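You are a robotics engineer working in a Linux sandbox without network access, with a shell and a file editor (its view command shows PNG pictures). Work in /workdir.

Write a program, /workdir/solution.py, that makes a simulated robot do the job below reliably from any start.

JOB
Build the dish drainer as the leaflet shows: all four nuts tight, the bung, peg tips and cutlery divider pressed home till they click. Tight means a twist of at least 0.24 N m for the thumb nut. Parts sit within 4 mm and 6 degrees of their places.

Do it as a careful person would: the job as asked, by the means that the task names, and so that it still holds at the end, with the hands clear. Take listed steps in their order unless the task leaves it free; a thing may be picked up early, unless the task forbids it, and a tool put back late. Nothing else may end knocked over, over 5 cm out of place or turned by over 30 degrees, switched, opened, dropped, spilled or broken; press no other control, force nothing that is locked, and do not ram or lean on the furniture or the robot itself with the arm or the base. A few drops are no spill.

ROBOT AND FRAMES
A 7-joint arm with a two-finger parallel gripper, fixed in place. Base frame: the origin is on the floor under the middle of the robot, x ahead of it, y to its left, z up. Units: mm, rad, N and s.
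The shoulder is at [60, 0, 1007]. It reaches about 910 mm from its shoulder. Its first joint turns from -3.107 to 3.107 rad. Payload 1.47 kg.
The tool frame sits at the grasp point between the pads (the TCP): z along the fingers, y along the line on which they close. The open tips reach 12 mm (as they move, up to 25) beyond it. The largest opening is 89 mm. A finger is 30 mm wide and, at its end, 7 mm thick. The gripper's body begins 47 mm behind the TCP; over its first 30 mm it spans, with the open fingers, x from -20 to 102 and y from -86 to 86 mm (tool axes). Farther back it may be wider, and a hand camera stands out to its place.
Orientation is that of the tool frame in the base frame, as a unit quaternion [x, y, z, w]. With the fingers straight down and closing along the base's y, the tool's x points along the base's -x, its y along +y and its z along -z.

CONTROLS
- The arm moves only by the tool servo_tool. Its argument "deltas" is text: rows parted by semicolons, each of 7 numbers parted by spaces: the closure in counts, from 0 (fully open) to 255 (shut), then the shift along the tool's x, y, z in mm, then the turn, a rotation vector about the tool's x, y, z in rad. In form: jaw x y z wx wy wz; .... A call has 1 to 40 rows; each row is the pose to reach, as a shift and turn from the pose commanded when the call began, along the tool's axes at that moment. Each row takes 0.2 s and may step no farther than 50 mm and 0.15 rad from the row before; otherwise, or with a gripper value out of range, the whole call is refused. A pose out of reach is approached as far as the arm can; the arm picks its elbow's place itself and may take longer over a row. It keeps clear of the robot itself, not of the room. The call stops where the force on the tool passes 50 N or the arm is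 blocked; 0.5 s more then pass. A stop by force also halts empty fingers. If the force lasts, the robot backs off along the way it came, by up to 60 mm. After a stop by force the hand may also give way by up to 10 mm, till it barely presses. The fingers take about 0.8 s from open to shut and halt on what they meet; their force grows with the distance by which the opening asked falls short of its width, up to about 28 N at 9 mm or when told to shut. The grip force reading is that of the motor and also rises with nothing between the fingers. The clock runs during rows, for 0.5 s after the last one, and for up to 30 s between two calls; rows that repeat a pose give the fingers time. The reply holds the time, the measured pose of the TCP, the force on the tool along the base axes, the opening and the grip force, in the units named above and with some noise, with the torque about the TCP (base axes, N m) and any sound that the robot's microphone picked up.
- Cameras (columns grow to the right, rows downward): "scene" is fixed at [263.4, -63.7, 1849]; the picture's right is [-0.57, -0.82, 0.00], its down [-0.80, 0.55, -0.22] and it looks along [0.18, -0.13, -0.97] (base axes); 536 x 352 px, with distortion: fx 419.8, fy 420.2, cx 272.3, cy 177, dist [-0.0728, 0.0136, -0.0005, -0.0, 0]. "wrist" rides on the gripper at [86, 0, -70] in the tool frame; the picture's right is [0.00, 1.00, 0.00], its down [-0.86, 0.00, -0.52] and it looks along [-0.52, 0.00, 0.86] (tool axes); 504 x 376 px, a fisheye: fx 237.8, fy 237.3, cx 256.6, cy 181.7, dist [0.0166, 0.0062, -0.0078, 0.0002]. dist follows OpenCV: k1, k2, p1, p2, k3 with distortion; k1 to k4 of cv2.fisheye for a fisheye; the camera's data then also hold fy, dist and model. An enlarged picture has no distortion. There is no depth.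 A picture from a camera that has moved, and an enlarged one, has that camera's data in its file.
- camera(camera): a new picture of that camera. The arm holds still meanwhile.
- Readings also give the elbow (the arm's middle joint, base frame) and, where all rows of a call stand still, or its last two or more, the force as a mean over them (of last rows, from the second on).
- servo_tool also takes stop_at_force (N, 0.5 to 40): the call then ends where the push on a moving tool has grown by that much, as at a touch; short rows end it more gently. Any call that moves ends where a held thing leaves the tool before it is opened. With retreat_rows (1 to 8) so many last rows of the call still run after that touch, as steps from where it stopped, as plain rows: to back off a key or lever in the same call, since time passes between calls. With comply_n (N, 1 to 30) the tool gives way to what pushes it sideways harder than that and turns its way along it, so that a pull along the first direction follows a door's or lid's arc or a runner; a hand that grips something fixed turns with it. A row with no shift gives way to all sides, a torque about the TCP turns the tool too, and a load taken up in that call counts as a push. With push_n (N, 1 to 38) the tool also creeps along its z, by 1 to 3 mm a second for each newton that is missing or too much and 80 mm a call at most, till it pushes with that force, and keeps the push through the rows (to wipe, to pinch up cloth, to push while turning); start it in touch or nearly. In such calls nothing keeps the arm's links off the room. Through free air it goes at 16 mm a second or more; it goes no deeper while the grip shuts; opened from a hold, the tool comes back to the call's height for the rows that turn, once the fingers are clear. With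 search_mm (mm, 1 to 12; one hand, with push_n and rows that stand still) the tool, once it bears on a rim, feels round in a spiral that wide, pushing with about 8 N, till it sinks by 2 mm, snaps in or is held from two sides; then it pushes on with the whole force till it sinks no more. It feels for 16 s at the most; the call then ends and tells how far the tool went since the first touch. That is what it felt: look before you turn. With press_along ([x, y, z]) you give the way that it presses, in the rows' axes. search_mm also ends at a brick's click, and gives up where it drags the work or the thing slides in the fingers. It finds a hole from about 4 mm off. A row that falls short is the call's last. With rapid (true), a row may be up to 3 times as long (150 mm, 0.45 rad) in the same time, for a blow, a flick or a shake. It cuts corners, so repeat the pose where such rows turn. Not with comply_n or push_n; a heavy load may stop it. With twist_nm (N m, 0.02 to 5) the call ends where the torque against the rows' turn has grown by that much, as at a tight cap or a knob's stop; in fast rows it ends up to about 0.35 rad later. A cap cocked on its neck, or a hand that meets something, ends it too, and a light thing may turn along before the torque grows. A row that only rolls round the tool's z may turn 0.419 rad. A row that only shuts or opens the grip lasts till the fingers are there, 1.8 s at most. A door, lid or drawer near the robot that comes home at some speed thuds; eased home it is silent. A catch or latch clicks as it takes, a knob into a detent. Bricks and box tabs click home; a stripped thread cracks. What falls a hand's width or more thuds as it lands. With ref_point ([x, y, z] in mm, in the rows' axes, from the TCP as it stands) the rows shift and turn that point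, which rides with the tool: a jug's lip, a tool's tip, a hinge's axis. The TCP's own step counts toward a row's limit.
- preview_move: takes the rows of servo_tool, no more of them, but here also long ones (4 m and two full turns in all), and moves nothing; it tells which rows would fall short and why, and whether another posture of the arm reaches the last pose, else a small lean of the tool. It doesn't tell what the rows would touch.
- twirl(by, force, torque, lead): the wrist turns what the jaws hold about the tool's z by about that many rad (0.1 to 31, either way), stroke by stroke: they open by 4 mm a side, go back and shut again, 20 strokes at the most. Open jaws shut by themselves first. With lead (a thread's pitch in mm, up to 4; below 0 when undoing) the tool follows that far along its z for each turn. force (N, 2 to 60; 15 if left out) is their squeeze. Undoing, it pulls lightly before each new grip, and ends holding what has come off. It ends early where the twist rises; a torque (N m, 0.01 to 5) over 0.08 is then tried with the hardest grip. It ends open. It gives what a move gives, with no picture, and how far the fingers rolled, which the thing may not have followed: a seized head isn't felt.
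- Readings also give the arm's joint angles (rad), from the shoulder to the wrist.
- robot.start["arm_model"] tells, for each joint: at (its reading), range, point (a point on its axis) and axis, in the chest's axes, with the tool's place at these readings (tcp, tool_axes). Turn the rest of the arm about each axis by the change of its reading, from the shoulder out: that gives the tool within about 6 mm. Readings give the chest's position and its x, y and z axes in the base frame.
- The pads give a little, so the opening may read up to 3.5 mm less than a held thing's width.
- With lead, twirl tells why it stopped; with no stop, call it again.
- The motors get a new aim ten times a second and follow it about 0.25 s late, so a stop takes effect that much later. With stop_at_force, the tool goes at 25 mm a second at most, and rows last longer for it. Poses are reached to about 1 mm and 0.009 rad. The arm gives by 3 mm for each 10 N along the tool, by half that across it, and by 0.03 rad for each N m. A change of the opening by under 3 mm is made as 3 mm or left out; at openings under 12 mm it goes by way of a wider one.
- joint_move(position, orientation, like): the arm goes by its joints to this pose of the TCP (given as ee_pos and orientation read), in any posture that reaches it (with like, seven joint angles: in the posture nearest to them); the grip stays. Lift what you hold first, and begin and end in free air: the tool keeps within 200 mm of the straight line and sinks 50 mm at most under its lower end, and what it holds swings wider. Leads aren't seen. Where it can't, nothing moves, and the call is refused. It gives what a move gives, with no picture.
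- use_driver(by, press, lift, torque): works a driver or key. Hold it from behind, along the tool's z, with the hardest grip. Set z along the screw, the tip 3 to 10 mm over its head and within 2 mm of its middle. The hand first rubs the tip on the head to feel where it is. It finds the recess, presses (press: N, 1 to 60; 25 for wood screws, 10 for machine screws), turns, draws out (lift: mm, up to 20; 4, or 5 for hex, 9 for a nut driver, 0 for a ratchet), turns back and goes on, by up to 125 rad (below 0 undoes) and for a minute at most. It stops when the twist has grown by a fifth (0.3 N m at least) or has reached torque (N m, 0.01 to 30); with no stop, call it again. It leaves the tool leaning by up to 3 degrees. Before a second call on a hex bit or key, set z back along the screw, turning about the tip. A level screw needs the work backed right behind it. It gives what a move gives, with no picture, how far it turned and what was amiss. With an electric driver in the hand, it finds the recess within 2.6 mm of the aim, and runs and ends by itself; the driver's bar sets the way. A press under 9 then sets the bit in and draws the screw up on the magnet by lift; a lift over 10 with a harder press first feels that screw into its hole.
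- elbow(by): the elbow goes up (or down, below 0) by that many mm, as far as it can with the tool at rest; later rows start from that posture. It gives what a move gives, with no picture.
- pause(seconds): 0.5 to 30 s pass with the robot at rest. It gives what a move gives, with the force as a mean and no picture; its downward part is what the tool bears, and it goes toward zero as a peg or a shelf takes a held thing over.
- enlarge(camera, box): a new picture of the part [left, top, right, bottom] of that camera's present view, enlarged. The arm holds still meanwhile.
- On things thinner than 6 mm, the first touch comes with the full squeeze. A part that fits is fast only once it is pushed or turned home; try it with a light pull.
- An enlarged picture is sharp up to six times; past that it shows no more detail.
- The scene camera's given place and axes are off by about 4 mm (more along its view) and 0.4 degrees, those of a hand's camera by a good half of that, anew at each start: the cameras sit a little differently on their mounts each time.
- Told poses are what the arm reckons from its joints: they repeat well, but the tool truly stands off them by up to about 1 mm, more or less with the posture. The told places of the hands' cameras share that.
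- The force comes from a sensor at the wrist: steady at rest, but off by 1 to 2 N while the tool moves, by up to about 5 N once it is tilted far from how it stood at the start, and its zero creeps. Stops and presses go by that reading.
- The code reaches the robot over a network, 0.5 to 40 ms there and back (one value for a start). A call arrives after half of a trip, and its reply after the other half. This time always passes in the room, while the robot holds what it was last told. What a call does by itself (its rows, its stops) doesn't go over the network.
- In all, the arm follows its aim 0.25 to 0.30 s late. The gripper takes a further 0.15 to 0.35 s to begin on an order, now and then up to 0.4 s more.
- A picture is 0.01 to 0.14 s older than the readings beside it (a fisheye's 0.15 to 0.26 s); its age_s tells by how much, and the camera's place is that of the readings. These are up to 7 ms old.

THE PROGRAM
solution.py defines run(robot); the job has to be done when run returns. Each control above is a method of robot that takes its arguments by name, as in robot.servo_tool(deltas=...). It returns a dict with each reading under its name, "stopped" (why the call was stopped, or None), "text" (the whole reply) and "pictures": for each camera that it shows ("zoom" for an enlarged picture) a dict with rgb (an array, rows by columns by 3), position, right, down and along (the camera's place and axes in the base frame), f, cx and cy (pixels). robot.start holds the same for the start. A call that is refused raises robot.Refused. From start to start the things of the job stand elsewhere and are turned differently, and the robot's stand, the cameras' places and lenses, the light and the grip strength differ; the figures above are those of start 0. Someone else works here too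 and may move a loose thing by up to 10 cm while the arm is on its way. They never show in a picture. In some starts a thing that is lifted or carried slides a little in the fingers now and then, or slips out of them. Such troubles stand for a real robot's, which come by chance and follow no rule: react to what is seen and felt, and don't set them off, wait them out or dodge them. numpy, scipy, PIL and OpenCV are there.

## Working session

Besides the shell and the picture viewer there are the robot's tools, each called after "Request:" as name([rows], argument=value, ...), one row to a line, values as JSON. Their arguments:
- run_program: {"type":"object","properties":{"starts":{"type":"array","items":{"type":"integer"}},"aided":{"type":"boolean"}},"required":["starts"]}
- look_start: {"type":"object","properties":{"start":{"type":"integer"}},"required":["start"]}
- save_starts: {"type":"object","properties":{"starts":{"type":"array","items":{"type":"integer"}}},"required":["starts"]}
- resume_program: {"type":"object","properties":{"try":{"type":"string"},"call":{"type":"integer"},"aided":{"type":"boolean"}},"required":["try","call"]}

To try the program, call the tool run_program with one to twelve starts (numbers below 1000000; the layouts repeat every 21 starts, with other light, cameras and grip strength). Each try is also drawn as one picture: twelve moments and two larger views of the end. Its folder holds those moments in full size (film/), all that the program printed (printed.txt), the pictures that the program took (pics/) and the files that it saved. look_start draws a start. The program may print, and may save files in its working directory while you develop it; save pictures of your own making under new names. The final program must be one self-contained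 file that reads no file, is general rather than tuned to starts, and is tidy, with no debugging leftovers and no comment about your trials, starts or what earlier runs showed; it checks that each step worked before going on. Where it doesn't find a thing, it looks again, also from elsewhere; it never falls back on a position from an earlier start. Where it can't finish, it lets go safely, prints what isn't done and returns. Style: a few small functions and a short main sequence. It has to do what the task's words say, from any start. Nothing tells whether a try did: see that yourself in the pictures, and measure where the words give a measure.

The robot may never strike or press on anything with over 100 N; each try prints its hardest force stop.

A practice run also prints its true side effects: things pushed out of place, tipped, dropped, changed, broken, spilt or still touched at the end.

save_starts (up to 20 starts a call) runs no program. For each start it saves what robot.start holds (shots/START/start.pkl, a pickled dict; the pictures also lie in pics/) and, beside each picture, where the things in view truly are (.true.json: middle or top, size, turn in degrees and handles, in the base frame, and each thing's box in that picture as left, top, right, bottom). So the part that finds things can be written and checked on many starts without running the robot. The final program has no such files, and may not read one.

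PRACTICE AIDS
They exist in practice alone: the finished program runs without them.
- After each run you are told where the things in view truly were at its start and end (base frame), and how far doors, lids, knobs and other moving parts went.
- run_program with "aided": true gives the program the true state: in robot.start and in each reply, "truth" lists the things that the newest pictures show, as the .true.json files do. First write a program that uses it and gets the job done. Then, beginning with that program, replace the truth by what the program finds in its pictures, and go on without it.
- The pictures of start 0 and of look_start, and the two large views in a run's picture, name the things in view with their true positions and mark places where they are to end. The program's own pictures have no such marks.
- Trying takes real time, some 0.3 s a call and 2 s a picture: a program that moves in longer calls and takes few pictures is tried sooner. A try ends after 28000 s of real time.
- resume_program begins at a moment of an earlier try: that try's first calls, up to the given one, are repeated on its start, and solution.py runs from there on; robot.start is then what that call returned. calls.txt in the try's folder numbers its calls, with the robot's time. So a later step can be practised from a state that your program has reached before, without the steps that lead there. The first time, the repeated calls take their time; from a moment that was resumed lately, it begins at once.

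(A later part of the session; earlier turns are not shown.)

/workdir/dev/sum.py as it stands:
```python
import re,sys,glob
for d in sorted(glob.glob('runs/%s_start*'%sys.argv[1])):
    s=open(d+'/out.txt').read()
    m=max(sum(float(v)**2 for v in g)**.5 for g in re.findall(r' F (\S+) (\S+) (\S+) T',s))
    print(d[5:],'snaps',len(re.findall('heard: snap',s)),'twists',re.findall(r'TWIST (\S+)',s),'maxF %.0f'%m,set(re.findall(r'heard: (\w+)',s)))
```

Request:
run_program(starts=[152,153,154,155,156,157,158,159,160,161,162,163])

```text
start 152: the program ran to its end; ended at 1128 s after 696 calls; force stops 0; side effects: none; picture: runs/058_start152/film.png
truly, at the start (base frame, mm): dish drainer base middle [534.0, 296.0, 761.0], turned -52.0 degrees; bamboo rail middle [308.0, 372.0, 749.0], turned 52.0 degrees; bamboo rail middle [269.0, 431.0, 749.0], turned 46.0 degrees; plate hoop middle [618.0, 64.0, 795.0], turned -49.0 degrees; plate hoop middle [642.0, 37.0, 795.0], turned -49.0 degrees; plate hoop middle [665.0, 9.0, 795.0], turned -49.0 degrees; plate hoop middle [686.0, -14.0, 795.0], turned -49.0 degrees; plate hoop middle [712.0, -45.0, 795.0], turned -49.0 degrees; glass peg middle [700.0, 122.0, 801.0], turned -49.0 degrees; glass peg middle [739.0, 76.0, 801.0], turned -49.0 degrees; glass peg middle [779.0, 31.0, 801.0], turned -49.0 degrees; cutlery cup middle [327.0, 584.0, 790.0], turned -145.0 degrees; drain bung middle [463.0, 73.0, 753.0], turned -95.0 degrees; thumb nut middle [176.0, 435.0, 748.0], turned -132.0 degrees; thumb nut middle [393.0, 163.0, 748.0], turned -83.0 degrees; thumb nut middle [574.0, -64.0, 748.0], turned -113.0 degrees
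truly, at the end (base frame, mm): dish drainer base middle [533.0, 296.0, 761.0], turned -52.0 degrees; bamboo rail middle [543.0, 303.0, 762.0], turned -52.0 degrees; bamboo rail middle [472.0, 248.0, 762.0], turned -52.0 degrees; plate hoop middle [509.0, 275.0, 804.0], turned -52.0 degrees; plate hoop middle [485.0, 304.0, 804.0], turned -52.0 degrees; plate hoop middle [552.0, 219.0, 804.0], turned -52.0 degrees; plate hoop middle [530.0, 247.0, 804.0], turned -52.0 degrees; plate hoop middle [464.0, 331.0, 804.0], turned -52.0 degrees; glass peg middle [564.0, 378.0, 810.0], turned -67.0 degrees; glass peg middle [519.0, 435.0, 810.0], turned 10.0 degrees; glass peg middle [608.0, 321.0, 810.0], turned -52.0 degrees; cutlery cup middle [657.0, 257.0, 803.0], turned 138.0 degrees; drain bung middle [519.0, 261.0, 767.0], turned -87.0 degrees; thumb nut middle [546.0, 153.0, 779.0], turned 170.0 degrees; thumb nut middle [469.0, 397.0, 779.0], turned -81.0 degrees; thumb nut middle [617.0, 209.0, 779.0], turned 40.0 degrees

start 153: the program ran to its end; ended at 1248 s after 799 calls; force stops 0; side effects: none; picture: runs/058_start153/film.png
truly, at the start (base frame, mm): dish drainer base middle [537.0, 259.0, 761.0], turned -44.0 degrees; bamboo rail middle [450.0, 519.0, 749.0], turned -129.0 degrees; bamboo rail middle [313.0, 483.0, 749.0], turned 50.0 degrees; plate hoop middle [681.0, 90.0, 795.0], turned -43.0 degrees; plate hoop middle [707.0, 65.0, 795.0], turned -43.0 degrees; plate hoop middle [733.0, 41.0, 795.0], turned -43.0 degrees; plate hoop middle [756.0, 19.0, 795.0], turned -43.0 degrees; plate hoop middle [786.0, -9.0, 795.0], turned -43.0 degrees; glass peg middle [757.0, 156.0, 801.0], turned -43.0 degrees; glass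 peg middle [800.0, 115.0, 801.0], turned -43.0 degrees; glass peg middle [844.0, 74.0, 801.0], turned -43.0 degrees; cutlery cup middle [158.0, 619.0, 790.0], turned 95.0 degrees; drain bung middle [401.0, 130.0, 753.0], turned -14.0 degrees; thumb nut middle [340.0, 355.0, 748.0], turned -57.0 degrees; thumb nut middle [269.0, 223.0, 748.0], turned -62.0 degrees; thumb nut middle [629.0, -38.0, 748.0], turned 162.0 degrees
truly, at the end (base frame, mm): dish drainer base middle [536.0, 258.0, 761.0], turned -44.0 degrees; bamboo rail middle [482.0, 202.0, 762.0], turned 136.0 degrees; bamboo rail middle [544.0, 266.0, 762.0], turned -44.0 degrees; plate hoop middle [488.0, 259.0, 804.0], turned -44.0 degrees; plate hoop middle [461.0, 284.0, 804.0], turned -44.0 degrees; plate hoop middle [513.0, 234.0, 804.0], turned -44.0 degrees; plate hoop middle [539.0, 209.0, 804.0], turned 135.0 degrees; plate hoop middle [564.0, 184.0, 804.0], turned 136.0 degrees; glass peg middle [503.0, 394.0, 810.0], turned 1.0 degrees; glass peg middle [555.0, 344.0, 810.0], turned -59.0 degrees; glass peg middle [606.0, 293.0, 810.0], turned 16.0 degrees; cutlery cup middle [664.0, 238.0, 803.0], turned 20.0 degrees; drain bung middle [526.0, 222.0, 767.0], turned 3.0 degrees; thumb nut middle [458.0, 350.0, 779.0], turned -64.0 degrees; thumb nut middle [395.0, 285.0, 779.0], turned -65.0 degrees; thumb nut middle [568.0, 118.0, 779.0], turned -69.0 degrees
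trying again: the nut is not as it was
trying again: the hoop has moved in the fingers
trying again: the hoop has moved in the fingers

start 154: the program ran to its end; ended at 1117 s after 726 calls; force stops 0; side effects: none; picture: runs/058_start154/film.png
truly, at the start (base frame, mm): dish drainer base middle [414.0, 364.0, 761.0], turned -42.0 degrees; bamboo rail middle [262.0, 492.0, 749.0], turned 42.0 degrees; bamboo rail middle [217.0, 519.0, 749.0], turned 43.0 degrees; plate hoop middle [649.0, 217.0, 795.0], turned -47.0 degrees; plate hoop middle [674.0, 191.0, 795.0], turned -47.0 degrees; plate hoop middle [699.0, 165.0, 795.0], turned -47.0 degrees; plate hoop middle [721.0, 142.0, 795.0], turned -47.0 degrees; plate hoop middle [749.0, 113.0, 795.0], turned -47.0 degrees; glass peg middle [729.0, 279.0, 801.0], turned -47.0 degrees; glass peg middle [770.0, 235.0, 801.0], turned -47.0 degrees; glass peg middle [811.0, 192.0, 801.0], turned -47.0 degrees; cutlery cup middle [179.0, 670.0, 790.0], turned 63.0 degrees; drain bung middle [609.0, 270.0, 753.0], turned 49.0 degrees; thumb nut middle [213.0, 267.0, 748.0], turned 35.0 degrees; thumb nut middle [430.0, 113.0, 748.0], turned 34.0 degrees; thumb nut middle [257.0, 229.0, 748.0], turned 137.0 degrees
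truly, at the end (base frame, mm): dish drainer base middle [413.0, 362.0, 761.0], turned -42.0 degrees; bamboo rail middle [361.0, 305.0, 762.0], turned -42.0 degrees; bamboo rail middle [421.0, 371.0, 762.0], turned -42.0 degrees; plate hoop middle [365.0, 362.0, 804.0], turned -42.0 degrees; plate hoop middle [337.0, 386.0, 804.0], turned -42.0 degrees; plate hoop middle [391.0, 338.0, 804.0], turned -42.0 degrees; plate hoop middle [446.0, 289.0, 804.0], turned -42.0 degrees; plate hoop middle [418.0, 314.0, 804.0], turned -42.0 degrees; glass peg middle [376.0, 496.0, 810.0], turned 3.0 degrees; glass peg middle [429.0, 449.0, 810.0], turned 18.0 degrees; glass peg middle [483.0, 400.0, 810.0], turned 3.0 degrees; cutlery cup middle [541.0, 347.0, 803.0], turned -9.0 degrees; drain bung middle [404.0, 325.0, 767.0], turned -38.0 degrees; thumb nut middle [272.0, 385.0, 779.0], turned 31.0 degrees; thumb nut middle [510.0, 290.0, 779.0], turned 46.0 degrees; thumb nut middle [332.0, 452.0, 779.0], turned 149.0 degrees
trying again: the rail is not as it was
trying again: the hoop did not go in
trying again: the hoop did not go in

start 155: the program ran to its end; ended at 1123 s after 695 calls; force stops 0; side effects: none; picture: runs/058_start155/film.png
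truly, at the start (base frame, mm): dish drainer base middle [459.0, -183.0, 761.0], turned -89.0 degrees; bamboo rail middle [422.0, 5.0, 749.0], turned 0.0 degrees; bamboo rail middle [531.0, 55.0, 749.0], turned -175.0 degrees; plate hoop middle [416.0, -448.0, 795.0], turned -92.0 degrees; plate hoop middle [414.0, -484.0, 795.0], turned -92.0 degrees; plate hoop middle [413.0, -520.0, 795.0], turned -92.0 degrees; plate hoop middle [411.0, -551.0, 795.0], turned -92.0 degrees; plate hoop middle [410.0, -592.0, 795.0], turned -92.0 degrees; glass peg middle [515.0, -462.0, 801.0], turned -92.0 degrees; glass peg middle [513.0, -522.0, 801.0], turned -92.0 degrees; glass peg middle [510.0, -582.0, 801.0], turned -92.0 degrees; cutlery cup middle [473.0, 187.0, 790.0], turned 100.0 degrees; drain bung middle [239.0, -481.0, 753.0], turned -88.0 degrees; thumb nut middle [259.0, -314.0, 748.0], turned -94.0 degrees; thumb nut middle [294.0, 73.0, 748.0], turned 115.0 degrees; thumb nut middle [237.0, -234.0, 748.0], turned 104.0 degrees
truly, at the end (base frame, mm): dish drainer base middle [458.0, -182.0, 761.0], turned -89.0 degrees; bamboo rail middle [379.0, -184.0, 762.0], turned -89.0 degrees; bamboo rail middle [470.0, -182.0, 762.0], turned 92.0 degrees; plate hoop middle [424.0, -147.0, 804.0], turned -89.0 degrees; plate hoop middle [423.0, -111.0, 804.0], turned -89.0 degrees; plate hoop middle [427.0, -255.0, 804.0], turned -89.0 degrees; plate hoop middle [426.0, -219.0, 804.0], turned -89.0 degrees; plate hoop middle [425.0, -183.0, 804.0], turned -88.0 degrees; glass peg middle [529.0, -62.0, 810.0], turned -44.0 degrees; glass peg middle [531.0, -134.0, 810.0], turned -73.0 degrees; glass peg middle [533.0, -206.0, 810.0], turned -87.0 degrees; cutlery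 cup middle [535.0, -287.0, 803.0], turned 11.0 degrees; drain bung middle [425.0, -201.0, 767.0], turned -42.0 degrees; thumb nut middle [473.0, -302.0, 779.0], turned 180.0 degrees; thumb nut middle [377.0, -64.0, 779.0], turned 81.0 degrees; thumb nut middle [467.0, -62.0, 779.0], turned 105.0 degrees
trying again: the nut is not as it was

start 156: the program ran to its end; ended at 1106 s after 722 calls; force stops 0; side effects: none; picture: runs/058_start156/film.png
truly, at the start (base frame, mm): dish drainer base middle [527.0, 320.0, 761.0], turned -49.0 degrees; bamboo rail middle [382.0, 463.0, 749.0], turned 47.0 degrees; bamboo rail middle [277.0, 471.0, 749.0], turned 38.0 degrees; plate hoop middle [623.0, 65.0, 795.0], turned -37.0 degrees; plate hoop middle [652.0, 44.0, 795.0], turned -37.0 degrees; plate hoop middle [680.0, 22.0, 795.0], turned -37.0 degrees; plate hoop middle [705.0, 3.0, 795.0], turned -37.0 degrees; plate hoop middle [738.0, -21.0, 795.0], turned -37.0 degrees; glass peg middle [691.0, 139.0, 801.0], turned -37.0 degrees; glass peg middle [739.0, 103.0, 801.0], turned -37.0 degrees; glass peg middle [787.0, 67.0, 801.0], turned -37.0 degrees; cutlery cup middle [191.0, 528.0, 790.0], turned 0.0 degrees; drain bung middle [609.0, -80.0, 753.0], turned 54.0 degrees; thumb nut middle [291.0, 281.0, 748.0], turned 80.0 degrees; thumb nut middle [459.0, 148.0, 748.0], turned -115.0 degrees; thumb nut middle [509.0, 82.0, 748.0], turned 56.0 degrees
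truly, at the end (base frame, mm): dish drainer base middle [527.0, 319.0, 761.0], turned -49.0 degrees; bamboo rail middle [535.0, 327.0, 762.0], turned -49.0 degrees; bamboo rail middle [468.0, 268.0, 762.0], turned -49.0 degrees; plate hoop middle [502.0, 297.0, 804.0], turned -49.0 degrees; plate hoop middle [478.0, 324.0, 804.0], turned -49.0 degrees; plate hoop middle [548.0, 245.0, 804.0], turned -49.0 degrees; plate hoop middle [526.0, 270.0, 804.0], turned -49.0 degrees; plate hoop middle [454.0, 351.0, 804.0], turned -49.0 degrees; glass peg middle [505.0, 457.0, 810.0], turned 12.0 degrees; glass peg middle [553.0, 403.0, 810.0], turned -33.0 degrees; glass peg middle [600.0, 348.0, 810.0], turned -4.0 degrees; cutlery cup middle [653.0, 288.0, 803.0], turned -79.0 degrees; drain bung middle [514.0, 284.0, 767.0], turned -175.0 degrees; thumb nut middle [456.0, 417.0, 779.0], turned 114.0 degrees; thumb nut middle [547.0, 177.0, 779.0], turned -125.0 degrees; thumb nut middle [615.0, 237.0, 779.0], turned 15.0 degrees
trying again: the hoop has moved in the fingers

start 157: the program ran to its end; ended at 1160 s after 753 calls; force stops 0; side effects: none; picture: runs/058_start157/film.png
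truly, at the start (base frame, mm): dish drainer base middle [463.0, -190.0, 761.0], turned -87.0 degrees; bamboo rail middle [481.0, 3.0, 749.0], turned -1.0 degrees; bamboo rail middle [477.0, 107.0, 749.0], turned -6.0 degrees; plate hoop middle [393.0, -461.0, 795.0], turned -87.0 degrees; plate hoop middle [394.0, -497.0, 795.0], turned -87.0 degrees; plate hoop middle [396.0, -533.0, 795.0], turned -87.0 degrees; plate hoop middle [398.0, -564.0, 795.0], turned -87.0 degrees; plate hoop middle [400.0, -605.0, 795.0], turned -87.0 degrees; glass peg middle [493.0, -466.0, 801.0], turned -87.0 degrees; glass peg middle [496.0, -526.0, 801.0], turned -87.0 degrees; glass peg middle [499.0, -585.0, 801.0], turned -87.0 degrees; cutlery cup middle [423.0, 203.0, 790.0], turned -143.0 degrees; drain bung middle [397.0, -665.0, 753.0], turned -26.0 degrees; thumb nut middle [281.0, -165.0, 748.0], turned -163.0 degrees; thumb nut middle [300.0, -386.0, 748.0], turned -49.0 degrees; thumb nut middle [280.0, -60.0, 748.0], turned 33.0 degrees
truly, at the end (base frame, mm): dish drainer base middle [462.0, -190.0, 761.0], turned -87.0 degrees; bamboo rail middle [475.0, -189.0, 762.0], turned -87.0 degrees; bamboo rail middle [385.0, -194.0, 762.0], turned -87.0 degrees; plate hoop middle [428.0, -159.0, 804.0], turned -87.0 degrees; plate hoop middle [425.0, -120.0, 804.0], turned -87.0 degrees; plate hoop middle [429.0, -192.0, 804.0], turned -87.0 degrees; plate hoop middle [433.0, -267.0, 804.0], turned -87.0 degrees; plate hoop middle [432.0, -229.0, 804.0], turned -87.0 degrees; glass peg middle [534.0, -139.0, 810.0], turned -87.0 degrees; glass peg middle [530.0, -68.0, 810.0], turned -41.0 degrees; glass peg middle [538.0, -212.0, 810.0], turned -72.0 degrees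; cutlery cup middle [542.0, -291.0, 803.0], turned 131.0 degrees; drain bung middle [430.0, -210.0, 767.0], turned 37.0 degrees; thumb nut middle [391.0, -314.0, 779.0], turned 177.0 degrees; thumb nut middle [481.0, -309.0, 779.0], turned -7.0 degrees; thumb nut middle [378.0, -74.0, 779.0], turned 28.0 degrees
trying again: the tip slipped out of the fingers

start 158: the program ran to its end; ended at 1185 s after 760 calls; force stops 1, the hardest at 50 N; side effects: none; picture: runs/058_start158/film.png
truly, at the start (base frame, mm): dish drainer base middle [499.0, -117.0, 761.0], turned -90.0 degrees; bamboo rail middle [544.0, 107.0, 749.0], turned -178.0 degrees; bamboo rail middle [311.0, 274.0, 749.0], turned 92.0 degrees; plate hoop middle [451.0, -423.0, 795.0], turned -96.0 degrees; plate hoop middle [447.0, -459.0, 795.0], turned -96.0 degrees; plate hoop middle [444.0, -495.0, 795.0], turned -96.0 degrees; plate hoop middle [441.0, -526.0, 795.0], turned -96.0 degrees; plate hoop middle [437.0, -567.0, 795.0], turned -96.0 degrees; glass peg middle [549.0, -443.0, 801.0], turned -96.0 degrees; glass peg middle [544.0, -502.0, 801.0], turned -96.0 degrees; glass peg middle [538.0, -562.0, 801.0], turned -96.0 degrees; cutlery cup middle [416.0, 211.0, 790.0], turned -5.0 degrees; drain bung middle [329.0, -185.0, 753.0], turned 169.0 degrees; thumb nut middle [303.0, -45.0, 748.0], turned 43.0 degrees; thumb nut middle [314.0, -367.0, 748.0], turned 133.0 degrees; thumb nut middle [414.0, -313.0, 748.0], turned -122.0 degrees
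truly, at the end (base frame, mm): dish drainer base middle [497.0, -117.0, 761.0], turned -90.0 degrees; bamboo rail middle [509.0, -117.0, 762.0], turned 91.0 degrees; bamboo rail middle [420.0, -117.0, 762.0], turned -90.0 degrees; plate hoop middle [465.0, -117.0, 804.0], turned -90.0 degrees; plate hoop middle [465.0, -81.0, 804.0], turned -89.0 degrees; plate hoop middle [466.0, -188.0, 804.0], turned -90.0 degrees; plate hoop middle [465.0, -153.0, 804.0], turned -90.0 degrees; plate hoop middle [464.0, -45.0, 804.0], turned -89.0 degrees; glass peg middle [571.0, 2.0, 810.0], turned -29.0 degrees; glass peg middle [572.0, -70.0, 810.0], turned -74.0 degrees; glass peg middle [573.0, -143.0, 810.0], turned -105.0 degrees; cutlery cup middle [574.0, -222.0, 803.0], turned -79.0 degrees; drain bung middle [465.0, -135.0, 767.0], turned -175.0 degrees; thumb nut middle [509.0, 3.0, 779.0], turned 51.0 degrees; thumb nut middle [420.0, -237.0, 779.0], turned 110.0 degrees; thumb nut middle [510.0, -237.0, 779.0], turned 158.0 degrees
trying again: the rail did not go in
trying again: the rail did not go in
trying again: the hoop did not go in
trying again: the hoop did not go in

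start 159: the program ran to its end; ended at 1174 s after 779 calls; force stops 0; side effects: none; picture: runs/058_start159/film.png
truly, at the start (base frame, mm): dish drainer base middle [473.0, 411.0, 761.0], turned -53.0 degrees; bamboo rail middle [246.0, 495.0, 749.0], turned -143.0 degrees; bamboo rail middle [226.0, 629.0, 749.0], turned 56.0 degrees; plate hoop middle [597.0, 155.0, 795.0], turned -42.0 degrees; plate hoop middle [623.0, 131.0, 795.0], turned -42.0 degrees; plate hoop middle [650.0, 107.0, 795.0], turned -42.0 degrees; plate hoop middle [673.0, 86.0, 795.0], turned -42.0 degrees; plate hoop middle [703.0, 58.0, 795.0], turned -42.0 degrees; glass peg middle [671.0, 223.0, 801.0], turned -42.0 degrees; glass peg middle [716.0, 182.0, 801.0], turned -42.0 degrees; glass peg middle [760.0, 142.0, 801.0], turned -42.0 degrees; cutlery cup middle [20.0, 637.0, 790.0], turned 66.0 degrees; drain bung middle [503.0, 50.0, 753.0], turned -8.0 degrees; thumb nut middle [258.0, 363.0, 748.0], turned -63.0 degrees; thumb nut middle [470.0, 176.0, 748.0], turned 123.0 degrees; thumb nut middle [381.0, 229.0, 748.0], turned 155.0 degrees
truly, at the end (base frame, mm): dish drainer base middle [473.0, 410.0, 761.0], turned -53.0 degrees; bamboo rail middle [482.0, 417.0, 762.0], turned -53.0 degrees; bamboo rail middle [410.0, 364.0, 762.0], turned 127.0 degrees; plate hoop middle [446.0, 390.0, 804.0], turned -53.0 degrees; plate hoop middle [425.0, 419.0, 804.0], turned -53.0 degrees; plate hoop middle [490.0, 333.0, 804.0], turned -53.0 degrees; plate hoop middle [467.0, 362.0, 804.0], turned -53.0 degrees; plate hoop middle [403.0, 448.0, 804.0], turned -53.0 degrees; glass peg middle [505.0, 492.0, 810.0], turned 22.0 degrees; glass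 peg middle [461.0, 549.0, 810.0], turned 22.0 degrees; glass peg middle [548.0, 434.0, 810.0], turned 22.0 degrees; cutlery cup middle [596.0, 370.0, 803.0], turned -32.0 degrees; drain bung middle [457.0, 376.0, 767.0], turned 59.0 degrees; thumb nut middle [410.0, 513.0, 779.0], turned -76.0 degrees; thumb nut middle [483.0, 267.0, 779.0], turned 107.0 degrees; thumb nut middle [554.0, 321.0, 779.0], turned 157.0 degrees
trying again: the hoop did not go in
trying again: the hoop did not go in

start 160: the program ran to its end; ended at 1198 s after 768 calls; force stops 0; side effects: none; picture: runs/058_start160/film.png
truly, at the start (base frame, mm): dish drainer base middle [466.0, 335.0, 761.0], turned -45.0 degrees; bamboo rail middle [317.0, 470.0, 749.0], turned 47.0 degrees; bamboo rail middle [230.0, 529.0, 749.0], turned 35.0 degrees; plate hoop middle [615.0, 109.0, 795.0], turned -52.0 degrees; plate hoop middle [638.0, 81.0, 795.0], turned -52.0 degrees; plate hoop middle [660.0, 53.0, 795.0], turned -52.0 degrees; plate hoop middle [679.0, 28.0, 795.0], turned -52.0 degrees; plate hoop middle [705.0, -4.0, 795.0], turned -52.0 degrees; glass peg middle [700.0, 164.0, 801.0], turned -52.0 degrees; glass peg middle [737.0, 117.0, 801.0], turned -52.0 degrees; glass peg middle [774.0, 69.0, 801.0], turned -52.0 degrees; cutlery cup middle [190.0, 629.0, 790.0], turned -149.0 degrees; drain bung middle [363.0, 121.0, 753.0], turned -159.0 degrees; thumb nut middle [536.0, 126.0, 748.0], turned -54.0 degrees; thumb nut middle [313.0, 166.0, 748.0], turned -66.0 degrees; thumb nut middle [305.0, 232.0, 748.0], turned 73.0 degrees
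truly, at the end (base frame, mm): dish drainer base middle [465.0, 334.0, 761.0], turned -44.0 degrees; bamboo rail middle [473.0, 342.0, 762.0], turned -44.0 degrees; bamboo rail middle [410.0, 278.0, 762.0], turned -45.0 degrees; plate hoop middle [441.0, 310.0, 804.0], turned -45.0 degrees; plate hoop middle [418.0, 334.0, 804.0], turned -45.0 degrees; plate hoop middle [492.0, 261.0, 804.0], turned -45.0 degrees; plate hoop middle [466.0, 286.0, 804.0], turned -45.0 degrees; plate hoop middle [390.0, 360.0, 804.0], turned -45.0 degrees; glass peg middle [433.0, 470.0, 810.0], turned 17.0 degrees; glass peg middle [484.0, 419.0, 810.0], turned 16.0 degrees; glass peg middle [536.0, 369.0, 810.0], turned -15.0 degrees; cutlery cup middle [592.0, 312.0, 803.0], turned 121.0 degrees; drain bung middle [454.0, 297.0, 767.0], turned -143.0 degrees; thumb nut middle [496.0, 194.0, 779.0], turned -166.0 degrees; thumb nut middle [324.0, 362.0, 779.0], turned -58.0 degrees; thumb nut middle [388.0, 426.0, 779.0], turned 68.0 degrees
trying again: the hoop did not go in
trying again: the fingers missed the tip

start 161: the program ran to its end; ended at 1239 s after 787 calls; force stops 0; side effects: none; picture: runs/058_start161/film.png
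truly, at the start (base frame, mm): dish drainer base middle [457.0, 316.0, 761.0], turned -45.0 degrees; bamboo rail middle [262.0, 384.0, 749.0], turned -134.0 degrees; bamboo rail middle [60.0, 590.0, 749.0], turned 124.0 degrees; plate hoop middle [645.0, 91.0, 795.0], turned -53.0 degrees; plate hoop middle [667.0, 62.0, 795.0], turned -53.0 degrees; plate hoop middle [689.0, 34.0, 795.0], turned -53.0 degrees; plate hoop middle [708.0, 9.0, 795.0], turned -53.0 degrees; plate hoop middle [732.0, -23.0, 795.0], turned -53.0 degrees; glass peg middle [730.0, 144.0, 801.0], turned -53.0 degrees; glass peg middle [767.0, 96.0, 801.0], turned -53.0 degrees; glass peg middle [803.0, 49.0, 801.0], turned -53.0 degrees; cutlery cup middle [376.0, 622.0, 790.0], turned 32.0 degrees; drain bung middle [636.0, 198.0, 753.0], turned -74.0 degrees; thumb nut middle [315.0, 215.0, 748.0], turned -37.0 degrees; thumb nut middle [513.0, 76.0, 748.0], turned 132.0 degrees; thumb nut middle [430.0, 35.0, 748.0], turned 29.0 degrees
truly, at the end (base frame, mm): dish drainer base middle [457.0, 315.0, 761.0], turned -45.0 degrees; bamboo rail middle [402.0, 260.0, 762.0], turned 135.0 degrees; bamboo rail middle [465.0, 324.0, 762.0], turned -45.0 degrees; plate hoop middle [434.0, 292.0, 804.0], turned -45.0 degrees; plate hoop middle [408.0, 318.0, 804.0], turned -45.0 degrees; plate hoop middle [483.0, 243.0, 804.0], turned -45.0 degrees; plate hoop middle [459.0, 267.0, 804.0], turned -45.0 degrees; plate hoop middle [382.0, 343.0, 804.0], turned -45.0 degrees; glass peg middle [426.0, 451.0, 810.0], turned 16.0 degrees; glass peg middle [476.0, 400.0, 810.0], turned -1.0 degrees; glass peg middle [527.0, 350.0, 810.0], turned -15.0 degrees; cutlery cup middle [584.0, 293.0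, 803.0], turned -39.0 degrees; drain bung middle [446.0, 279.0, 767.0], turned -74.0 degrees; thumb nut middle [380.0, 408.0, 779.0], turned -43.0 degrees; thumb nut middle [487.0, 175.0, 779.0], turned 112.0 degrees; thumb nut middle [316.0, 345.0, 779.0], turned 69.0 degrees
trying again: the hoop did not go in
trying again: the hoop did not go in
trying again: the hoop has moved in the fingers
trying again: the hoop did not go in
trying again: the hoop did not go in

start 162: the program ran to its end; ended at 1569 s after 924 calls; force stops 0; side effects: none; picture: runs/058_start162/film.png
truly, at the start (base frame, mm): dish drainer base middle [540.0, -102.0, 761.0], turned -83.0 degrees; bamboo rail middle [421.0, 99.0, 749.0], turned 0.0 degrees; bamboo rail middle [519.0, 157.0, 749.0], turned -6.0 degrees; plate hoop middle [502.0, -340.0, 795.0], turned -94.0 degrees; plate hoop middle [500.0, -376.0, 795.0], turned -94.0 degrees; plate hoop middle [498.0, -412.0, 795.0], turned -94.0 degrees; plate hoop middle [496.0, -444.0, 795.0], turned -94.0 degrees; plate hoop middle [493.0, -484.0, 795.0], turned -94.0 degrees; glass peg middle [601.0, -357.0, 801.0], turned -94.0 degrees; glass peg middle [598.0, -416.0, 801.0], turned -94.0 degrees; glass peg middle [594.0, -476.0, 801.0], turned -94.0 degrees; cutlery cup middle [597.0, 325.0, 790.0], turned -132.0 degrees; drain bung middle [309.0, -414.0, 753.0], turned 22.0 degrees; thumb nut middle [361.0, 265.0, 748.0], turned -12.0 degrees; thumb nut middle [373.0, -93.0, 748.0], turned 160.0 degrees; thumb nut middle [345.0, -227.0, 748.0], turned 176.0 degrees
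truly, at the end (base frame, mm): dish drainer base middle [539.0, -102.0, 761.0], turned -83.0 degrees; bamboo rail middle [461.0, -112.0, 762.0], turned 97.0 degrees; bamboo rail middle [551.0, -100.0, 762.0], turned -83.0 degrees; plate hoop middle [507.0, -108.0, 804.0], turned -83.0 degrees; plate hoop middle [502.0, -70.0, 804.0], turned -83.0 degrees; plate hoop middle [515.0, -177.0, 804.0], turned -83.0 degrees; plate hoop middle [511.0, -141.0, 804.0], turned -83.0 degrees; plate hoop middle [498.0, -35.0, 804.0], turned -83.0 degrees; glass peg middle [607.0, -47.0, 810.0], turned -98.0 degrees; glass peg middle [598.0, 24.0, 810.0], turned -22.0 degrees; glass peg middle [616.0, -118.0, 810.0], turned -82.0 degrees; cutlery cup middle [627.0, -197.0, 803.0], turned 158.0 degrees; drain bung middle [508.0, -124.0, 767.0], turned 60.0 degrees; thumb nut middle [476.0, -231.0, 779.0], turned -88.0 degrees; thumb nut middle [446.0, 7.0, 779.0], turned 176.0 degrees; thumb nut middle [566.0, -220.0, 779.0], turned 152.0 degrees
trying again: the rail did not go in
trying again: the rail did not go in
trying again: the rail did not go in
trying again: the rail slipped out of the fingers
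trying again: the fingers missed the rail
trying again: the fingers missed the rail
trying again: the fingers missed the rail
trying again: the fingers missed the rail
trying again: the rail is out of reach or hemmed in
trying again: the rail does not go in as it is held
trying again: the nut is not as it was

start 163: the program ran to its end; ended at 1310 s after 831 calls; force stops 0; side effects: none; picture: runs/058_start163/film.png
truly, at the start (base frame, mm): dish drainer base middle [478.0, 366.0, 761.0], turned -45.0 degrees; bamboo rail middle [274.0, 502.0, 749.0], turned 50.0 degrees; bamboo rail middle [137.0, 707.0, 749.0], turned 144.0 degrees; plate hoop middle [597.0, 141.0, 795.0], turned -45.0 degrees; plate hoop middle [623.0, 115.0, 795.0], turned -45.0 degrees; plate hoop middle [648.0, 90.0, 795.0], turned -45.0 degrees; plate hoop middle [670.0, 67.0, 795.0], turned -45.0 degrees; plate hoop middle [699.0, 39.0, 795.0], turned -45.0 degrees; glass peg middle [675.0, 204.0, 801.0], turned -45.0 degrees; glass peg middle [717.0, 162.0, 801.0], turned -45.0 degrees; glass peg middle [759.0, 119.0, 801.0], turned -45.0 degrees; cutlery cup middle [380.0, 739.0, 790.0], turned 114.0 degrees; drain bung middle [575.0, 6.0, 753.0], turned -129.0 degrees; thumb nut middle [355.0, 216.0, 748.0], turned -168.0 degrees; thumb nut middle [233.0, 374.0, 748.0], turned -41.0 degrees; thumb nut middle [470.0, 142.0, 748.0], turned -169.0 degrees
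truly, at the end (base frame, mm): dish drainer base middle [477.0, 365.0, 761.0], turned -45.0 degrees; bamboo rail middle [485.0, 374.0, 762.0], turned -45.0 degrees; bamboo rail middle [422.0, 310.0, 762.0], turned 135.0 degrees; plate hoop middle [455.0, 340.0, 804.0], turned -45.0 degrees; plate hoop middle [428.0, 367.0, 804.0], turned -45.0 degrees; plate hoop middle [504.0, 291.0, 804.0], turned -45.0 degrees; plate hoop middle [479.0, 317.0, 804.0], turned -46.0 degrees; plate hoop middle [403.0, 393.0, 804.0], turned -45.0 degrees; glass peg middle [497.0, 450.0, 810.0], turned 29.0 degrees; glass peg middle [447.0, 501.0, 810.0], turned 30.0 degrees; glass peg middle [548.0, 399.0, 810.0], turned -15.0 degrees; cutlery cup middle [605.0, 343.0, 803.0], turned 27.0 degrees; drain bung middle [466.0, 329.0, 767.0], turned 51.0 degrees; thumb nut middle [570.0, 288.0, 779.0], turned -172.0 degrees; thumb nut middle [401.0, 458.0, 779.0], turned -65.0 degrees; thumb nut middle [337.0, 395.0, 779.0], turned -144.0 degrees
trying again: the nut did not go in
trying again: the nut is not as it was
trying again: the nut slipped out of the fingers
trying again: the cup slipped out of the fingers
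```

```bash
cd /workdir && python dev/sum.py 058; for s in 154 158 159 160 161; do echo == $s; grep -n "PRINT trying again: the hoop" runs/058_start$s/out.txt | head -1 | cut -d: -f1 | while read n; do sed -n "$((n-16)),$((n+32))p" runs/058_start$s/out.txt | grep "fit sight_held\|sight_seat\|PRINT\|inserted\|stop_at_force': 6\|stop_at_force': 14" | cut -c1-175; done; done
```

```text
058_start152 snaps 5 twists ['0.37', '0.34', '0.40', '0.36'] maxF 39 {'snap'}
058_start153 snaps 5 twists ['0.35', '0.41', '0.35', '0.36'] maxF 33 {'snap'}
058_start154 snaps 5 twists ['0.35', '0.35', '0.39', '0.37'] maxF 41 {'snap'}
058_start155 snaps 5 twists ['0.34', '0.35', '0.37', '0.34'] maxF 29 {'snap'}
058_start156 snaps 5 twists ['0.34', '0.36', '0.34', '0.34'] maxF 36 {'snap'}
058_start157 snaps 5 twists ['0.42', '0.38', '0.35', '0.35'] maxF 30 {'snap'}
058_start158 snaps 5 twists ['0.35', '0.37', '0.37', '0.40'] maxF 44 {'snap'}
058_start159 snaps 5 twists ['0.35', '0.36', '0.42', '0.37'] maxF 38 {'snap'}
058_start160 snaps 5 twists ['0.37', '0.34', '0.38', '0.37'] maxF 33 {'snap'}
058_start161 snaps 5 twists ['0.34', '0.38', '0.35', '0.35'] maxF 29 {'snap'}
058_start162 snaps 5 twists ['0.34', '0.34', '0.35', '0.41'] maxF 30 {'snap'}
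058_start163 snaps 5 twists ['0.37', '0.34', '0.36', '0.38'] maxF 27 {'snap'}
== 154
[422 639]    fit sight_held HOOP [95] 0.61 at [389.84 337.56 791.23] d [-1.17  0.82  0.05] [ 0.86  0.1  -0.89] 0.1s
[422 639]    fit sight_held HOOP [96] 0.62 at [389.81 337.55 791.32] d [-1.2   0.81  0.14] [ 0.87  0.13 -0.91] 0.6s
[422 639]    fit sight_held HOOP [97] 0.68 at [385.24 329.33 788.6 ] d [-5.77 -7.41 -2.58] [-0.15  3.76 -0.41] 1.7s
[423 639]    fit sight_seat ? [98] 0.77 at [391.54 337.07 753.2 ] d [ 0.49  0.48 -0.  ] [ 0.   -0.    0.22] 0.1s
[425 644]    servo 16 255 -0.133 -1.86 30.1 -0 0 0 {'stop_at_force': 6} > 390.8 337.1 864.5 F -0.3 -0.3 0.5 T -0.06 w 11.8 J0.4,0.2,0.4,2.2,-0.2,0.8,0.1 stopped in row 6: the 
[426 645] PRINT trying again: the hoop did not go in
[432 654]    fit sight_held HOOP [100] 0.63 at [390.22 336.75 791.05] d [-0.67  0.35  0.03] [ 0.37  0.06 -0.08] 0.1s
[432 654]    fit sight_held HOOP [101] 0.63 at [390.2  336.77 791.13] d [-0.68  0.36  0.11] [ 0.38  0.11 -0.08] 0.6s
[432 654]    fit sight_held HOOP [102] 0.66 at [387.85 330.45 789.23] d [-3.03 -5.95 -1.79] [-0.74  2.45  0.62] 1.5s
[433 654]    fit sight_seat ? [103] 0.77 at [391.31 337.33 753.2 ] d [ 0.21  0.52 -0.  ] [ 0.   -0.    0.16] 0.1s
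[435 658]    servo 16 255 -0.164 -2.07 30.2 0 0 -0 {'stop_at_force': 6} > 391.1 336.9 864.1 F -0.6 -0.1 0.1 T -0.16 w 11.8 J0.4,0.2,0.4,2.2,-0.2,0.8,0.1 stopped in row 7: the 
[436 660]    servo 12 255 -0.185 -1.58 22.7 0 -0 0 {'stop_at_force': 14} > 391.1 336.6 864.2 F -0.4 -1.1 1.0 T -0.12 w 11.8 J0.4,0.2,0.4,2.2,-0.2,0.8,0.1 stopped in row 5: the
[437 662] PRINT trying again: the hoop did not go in
[443 670]    fit sight_held HOOP [105] 0.65 at [389.28 336.69 791.31] d [-0.92  0.11  0.16] [0.62 0.2  0.63] 0.1s
[443 670]    fit sight_held HOOP [106] 0.65 at [389.38 336.79 791.56] d [-0.82  0.21  0.41] [0.62 0.24 0.65] 0.6s
[443 670]    fit sight_held HOOP [107] 0.64 at [389.45 336.81 791.81] d [-0.75  0.23  0.65] [0.58 0.35 0.66] 1.6s
[444 670]    fit sight_seat ? [108] 0.78 at [391.35 337.15 753.2 ] d [ 0.3   0.37 -0.  ] [ 0.   -0.    0.18] 0.1s
[446 675]    servo 15 255 -0.26 -2.34 29.4 -0 0 -0 {'stop_at_force': 6} > 391.4 337.0 864.3 F -0.5 -0.7 -0.2 T 0.02 w 11.5 J0.4,0.2,0.4,2.2,-0.2,0.8,0.1 stopped in row 6: the 
[447 678]    servo 12 255 -0.116 -1.77 23 0 0 -0 {'stop_at_force': 14} > 391.4 337.8 849.5 F -2.0 -2.5 1.7 T 0.01 w 11.5 J0.4,0.2,0.4,2.2,-0.2,0.8,0.1 stopped in row 12: the f
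[447 678]    inserted hoop [0.25 0.25 0.3 ] [0.07 0.63 0.19]
== 158
[393 600]    fit sight_held HOOP [83] 0.74 at [464.04 -44.07 790.77] d [-0.41  0.81 -0.01] [ 0.49  0.11 -0.4 ] 0.1s
[393 600]    fit sight_held HOOP [84] 0.73 at [464.27 -44.05 790.98] d [-0.18  0.83  0.2 ] [ 0.49  0.11 -0.39] 0.6s
[393 600]    fit sight_held HOOP [85] 0.74 at [463.88 -44.07 790.54] d [-0.58  0.81 -0.25] [ 0.49  0.06 -0.43] 1.6s
[394 600]    fit sight_seat ? [86] 0.67 at [463.81 -45.95 752.8 ] d [ 0.15 -0.69 -0.  ] [ 0.   -0.    0.29] 0.1s
[396 605]    servo 15 255 -0.0616 -1.73 29.6 -0 0 -0 {'stop_at_force': 6} > 464.8 -46.0 864.2 F -0.8 0.0 0.7 T -0.04 w 11.9 J-0.2,-0.1,0.1,2.4,-0.1,0.8,-0.1 stops so far: 1, t
[397 607] PRINT trying again: the hoop did not go in
[403 611]    fit sight_held HOOP [88] 0.75 at [464.05 -44.74 791.08] d [-0.17  0.99  0.01] [0.58 0.04 0.19] 0.1s
[403 611]    fit sight_held HOOP [89] 0.75 at [464.11 -44.75 791.16] d [-0.11  0.98  0.09] [0.58 0.06 0.2 ] 0.6s
[403 611]    fit sight_held HOOP [90] 0.74 at [464.08 -44.74 791.14] d [-0.14  1.    0.07] [0.59 0.06 0.19] 1.5s
[404 611]    fit sight_seat ? [91] 0.63 at [463.58 -46.06 752.8 ] d [-0.23 -0.78 -0.  ] [ 0.   -0.    0.31] 0.1s
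[406 616]    servo 16 255 -0.0826 -2.08 30.2 0 -0 0 {'stop_at_force': 6} > 464.4 -45.6 863.1 F -0.6 -0.1 -1.2 T -0.11 w 11.9 J-0.2,-0.1,0.1,2.4,-0.1,0.8,-0.0 stops so far: 1, 
[407 619]    servo 11 255 -0.0774 -1.49 21.9 -0 0 -0 {'stop_at_force': 14} > 464.6 -45.8 848.7 F -1.1 -0.2 1.2 T -0.12 w 11.9 J-0.2,-0.0,0.1,2.4,-0.1,0.7,-0.0 stops so far: 1,
[407 619]    inserted hoop [ 0.28  0.05 -0.42] [-0.08 -0.16 -0.13]
== 159
[435 643]    fit sight_held HOOP [94] 0.56 at [424.95 419.41 791.09] d [ 0.03 -0.24  0.02] [-0.15  0.02 -0.11] 0.1s
[435 643]    fit sight_held HOOP [95] 0.58 at [424.99 419.4  791.2 ] d [ 0.07 -0.25  0.13] [-0.16  0.06 -0.06] 0.6s
[435 643]    fit sight_held HOOP [96] 0.63 at [420.18 415.81 788.93] d [-4.74 -3.84 -2.15] [-0.08  2.03  0.08] 1.5s
[436 643]    fit sight_seat ? [97] 0.55 at [424.67 418.61 753.2 ] d [ 0.43 -0.98 -0.  ] [ 0.   -0.   -0.01] 0.1s
[439 648]    servo 15 255 0.0342 -1.37 29.5 -0 -0 -0 {'stop_at_force': 6} > 424.9 419.7 865.3 F -0.7 -0.2 0.2 T -0.03 w 11.8 J0.7,0.4,0.1,1.8,-0.1,0.9,0.3 stopped in row 6: th
[440 650] PRINT trying again: the hoop did not go in
[446 658]    fit sight_held HOOP [99] 0.58 at [423.33 420.66 791.58] d [-0.03  0.4  -0.02] [ 0.16 -0.07 -0.43] 0.1s
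[446 658]    fit sight_held HOOP [100] 0.57 at [423.32 420.64 791.47] d [-0.04  0.38 -0.12] [ 0.16 -0.12 -0.42] 0.7s
[446 658]    fit sight_held HOOP [101] 0.62 at [418.77 417.33 791.15] d [-4.59 -2.93 -0.44] [ 0.22  2.47 -0.32] 1.8s
[447 658]    fit sight_seat ? [102] 0.60 at [424.54 418.64 753.2 ] d [-0.07 -1.19  0.  ] [ 0.    0.   -0.02] 0.1s
[450 666]    servo 15 255 0.072 -1.48 29.9 0 -0 0 {'stop_at_force': 6} > 424.3 419.0 849.8 F 0.9 1.7 0.6 T -0.02 w 11.8 J0.7,0.4,0.2,1.8,-0.1,0.9,0.3 stopped in row 14: the fo
[450 666]    inserted hoop [ 0.33  0.16 -0.03] [-0.18 -0.09 -0.42]
== 160
[464 718]    fit sight_held HOOP [117] 0.66 at [440.5  309.57 791.68] d [-0.1   0.04 -0.  ] [-0.04  0.12 -0.76] 0.1s
[464 718]    fit sight_held HOOP [118] 0.66 at [440.47 309.53 791.56] d [-0.14 -0.   -0.12] [-0.04  0.06 -0.77] 0.8s
[464 718]    fit sight_held HOOP [119] 0.68 at [441.23 309.47 792.1 ] d [ 0.63 -0.06  0.42] [-0.19  0.1  -0.15] 1.9s
[465 718]    fit sight_seat ? [120] 0.79 at [441.26 309.45 752.8 ] d [ 0.84 -0.1   0.  ] [-0.    0.   -0.02] 0.1s
[467 724]    servo 16 255 -0.0523 -1.46 30.9 -0 0 0 {'stop_at_force': 6} > 442.5 309.9 864.1 F -0.4 -0.4 -0.9 T -0.01 w 12.2 J0.7,0.2,-0.0,2.1,-0.1,0.8,-0.1 stopped in row 7: 
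[468 725] PRINT trying again: the hoop did not go in
[474 734]    fit sight_held HOOP [122] 0.66 at [439.72 310.24 790.53] d [-0.62  1.16  0.05] [ 0.82 -0.2   0.48] 0.1s
[474 734]    fit sight_held HOOP [123] 0.66 at [439.02 310.65 790.47] d [-1.31  1.57 -0.01] [ 1.11 -0.12 -0.19] 0.7s
[474 734]    fit sight_held HOOP [124] 0.64 at [440.59 311.21 791.02] d [0.25 2.13 0.54] [ 0.87 -0.62  0.55] 1.8s
[475 734]    fit sight_seat ? [125] 0.79 at [441.18 309.58 752.8 ] d [ 0.77 -0.32  0.  ] [-0.    0.   -0.02] 0.1s
[478 742]    servo 15 255 0.0562 -1.76 28.8 0 -0 -0 {'stop_at_force': 6} > 441.7 310.0 849.2 F -0.5 -0.5 0.6 T -0.01 w 12.2 J0.7,0.2,0.0,2.1,-0.1,0.8,-0.0 stopped in row 14: t
[478 742]    inserted hoop [ 0.22 -0.6   0.03] [-0.3  -0.01 -0.29]
== 161
[405 631]    fit sight_held HOOP [99] 0.69 at [380.87 343.01 791.59] d [-0.27  0.33  0.  ] [ 0.24  0.03 -0.44] 0.1s
[405 631]    fit sight_held HOOP [100] 0.69 at [380.87 342.99 791.48] d [-0.27  0.31 -0.11] [ 0.23 -0.02 -0.44] 0.6s
[405 631]    fit sight_held HOOP [101] 0.67 at [376.93 338.81 789.97] d [-4.2  -3.87 -1.62] [ 0.15  2.28 -0.4 ] 1.5s
[406 631]    fit sight_seat ? [102] 0.65 at [382.53 342.44 753.1 ] d [ 0.21 -0.53 -0.  ] [ 0.   -0.    0.29] 0.1s
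[409 637]    servo 15 255 -0.0697 -1.66 29.6 -0 -0 0 {'stop_at_force': 6} > 382.7 342.3 864.6 F 0.8 -0.3 0.6 T -0.09 w 12.0 J0.7,0.1,0.2,2.2,-0.1,0.8,0.1 stopped in row 7: the
[410 638] PRINT trying again: the hoop did not go in
[416 643]    fit sight_held HOOP [104] 0.67 at [381.57 343.54 791.22] d [-0.98  0.59  0.03] [0.61 0.1  0.12] 0.1s
[416 643]    fit sight_held HOOP [105] 0.68 at [381.51 343.7  791.31] d [-1.04  0.75  0.12] [0.72 0.12 0.06] 0.7s
[416 643]    fit sight_held HOOP [106] 0.66 at [377.62 339.07 789.39] d [-4.93 -3.88 -1.8 ] [0.44 2.38 0.15] 1.8s
[417 643]    fit sight_seat ? [107] 0.63 at [382.4  342.67 753.1 ] d [ 0.36 -0.55 -0.  ] [ 0.   -0.    0.27] 0.1s
[420 649]    servo 15 255 -0.12 -1.97 29.6 0 -0 0 {'stop_at_force': 6} > 382.6 341.4 866.8 F 1.6 0.5 0.3 T -0.02 w 12.0 J0.7,0.1,0.2,2.2,-0.1,0.8,0.1 stopped in row 6: the for
[421 650] PRINT trying again: the hoop did not go in
[427 655]    fit sight_held HOOP [109] 0.69 at [381.22 342.49 791.15] d [-0.35 -1.    0.03] [-0.23  0.48 -0.09] 0.1s
[427 655]    fit sight_held HOOP [110] 0.70 at [381.21 342.51 791.31] d [-0.37 -0.98  0.19] [-0.21  0.57 -0.09] 0.6s
[427 655]    fit sight_held HOOP [111] 0.64 at [377.45 338.39 790.1 ] d [-4.12 -5.1  -1.02] [-0.35  2.83 -0.01] 1.7s
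[428 655]    fit sight_seat ? [112] 0.65 at [382.79 342.32 753.1 ] d [ 0.68 -1.   -0.  ] [ 0.   -0.    0.24] 0.1s
[430 660]    servo 15 255 -0.371 -1.86 29.7 -0 0 -0 {'stop_at_force': 6} > 383.4 343.4 865.3 F 0.4 -1.1 1.4 T -0.03 w 12.0 J0.7,0.1,0.2,2.2,-0.1,0.8,0.1 stopped in row 6: the 
[431 663]    servo 12 255 -0.259 -1.42 23.2 0 0 -0 {'stop_at_force': 14} > 383.6 343.9 850.2 F -0.8 -2.5 1.7 T -0.08 w 12.0 J0.7,0.2,0.2,2.2,-0.1,0.8,0.1 stopped in row 12: th
[431 663]    inserted hoop [1.12 0.57 0.15] [ 0.06  0.33 -0.11]
```

```bash
cd /workdir && n=$(grep -n "stops so far: 1" runs/058_start158/out.txt | head -1 | cut -d: -f1); sed -n "$((n-32)),$((n+6))p" runs/058_start158/out.txt | cut -c1-260
```

```text
sed: invalid option -- '5'
Usage: sed [OPTION]... {script-only-if-no-other-script} [input-file]...

  -n, --quiet, --silent
                 suppress automatic printing of pattern space
      --debug
                 annotate program execution
  -e script, --expression=script
                 add the script to the commands to be executed
  -f script-file, --file=script-file
                 add the contents of script-file to the commands to be executed
  --follow-symlinks
                 follow symlinks when processing in place
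  -i[SUFFIX], --in-place[=SUFFIX]
                 edit files in place (makes backup if SUFFIX supplied)
  -l N, --line-length=N
                 specify the desired line-wrap length for the 'l' command
  --posix
                 disable all GNU extensions.
  -E, -r, --regexp-extended
                 use extended regular expressions in the script
                 (for portability use POSIX -E).
  -s, --separate
                 consider files as separate rather than as a single,
                 continuous long stream.
      --sandbox
                 operate in sandbox mode (disable e/r/w commands).
  -u, --unbuffered
                 load minimal amounts of data from the input files and flush
                 the output buffers more often
  -z, --null-data
                 separate lines by NUL characters
      --help     display this help and exit
      --version  output version information and exit

If no -e, --expression, -f, or --file option is given, then the first
non-option argument is taken as the sed script to interpret.  All
remaining arguments are names of input files; if no input files are
specified, then the standard input is read.

GNU sed home page: <https://www.gnu.org/software/sed/>.
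General help using GNU software: <https://www.gnu.org/gethelp/>.
```

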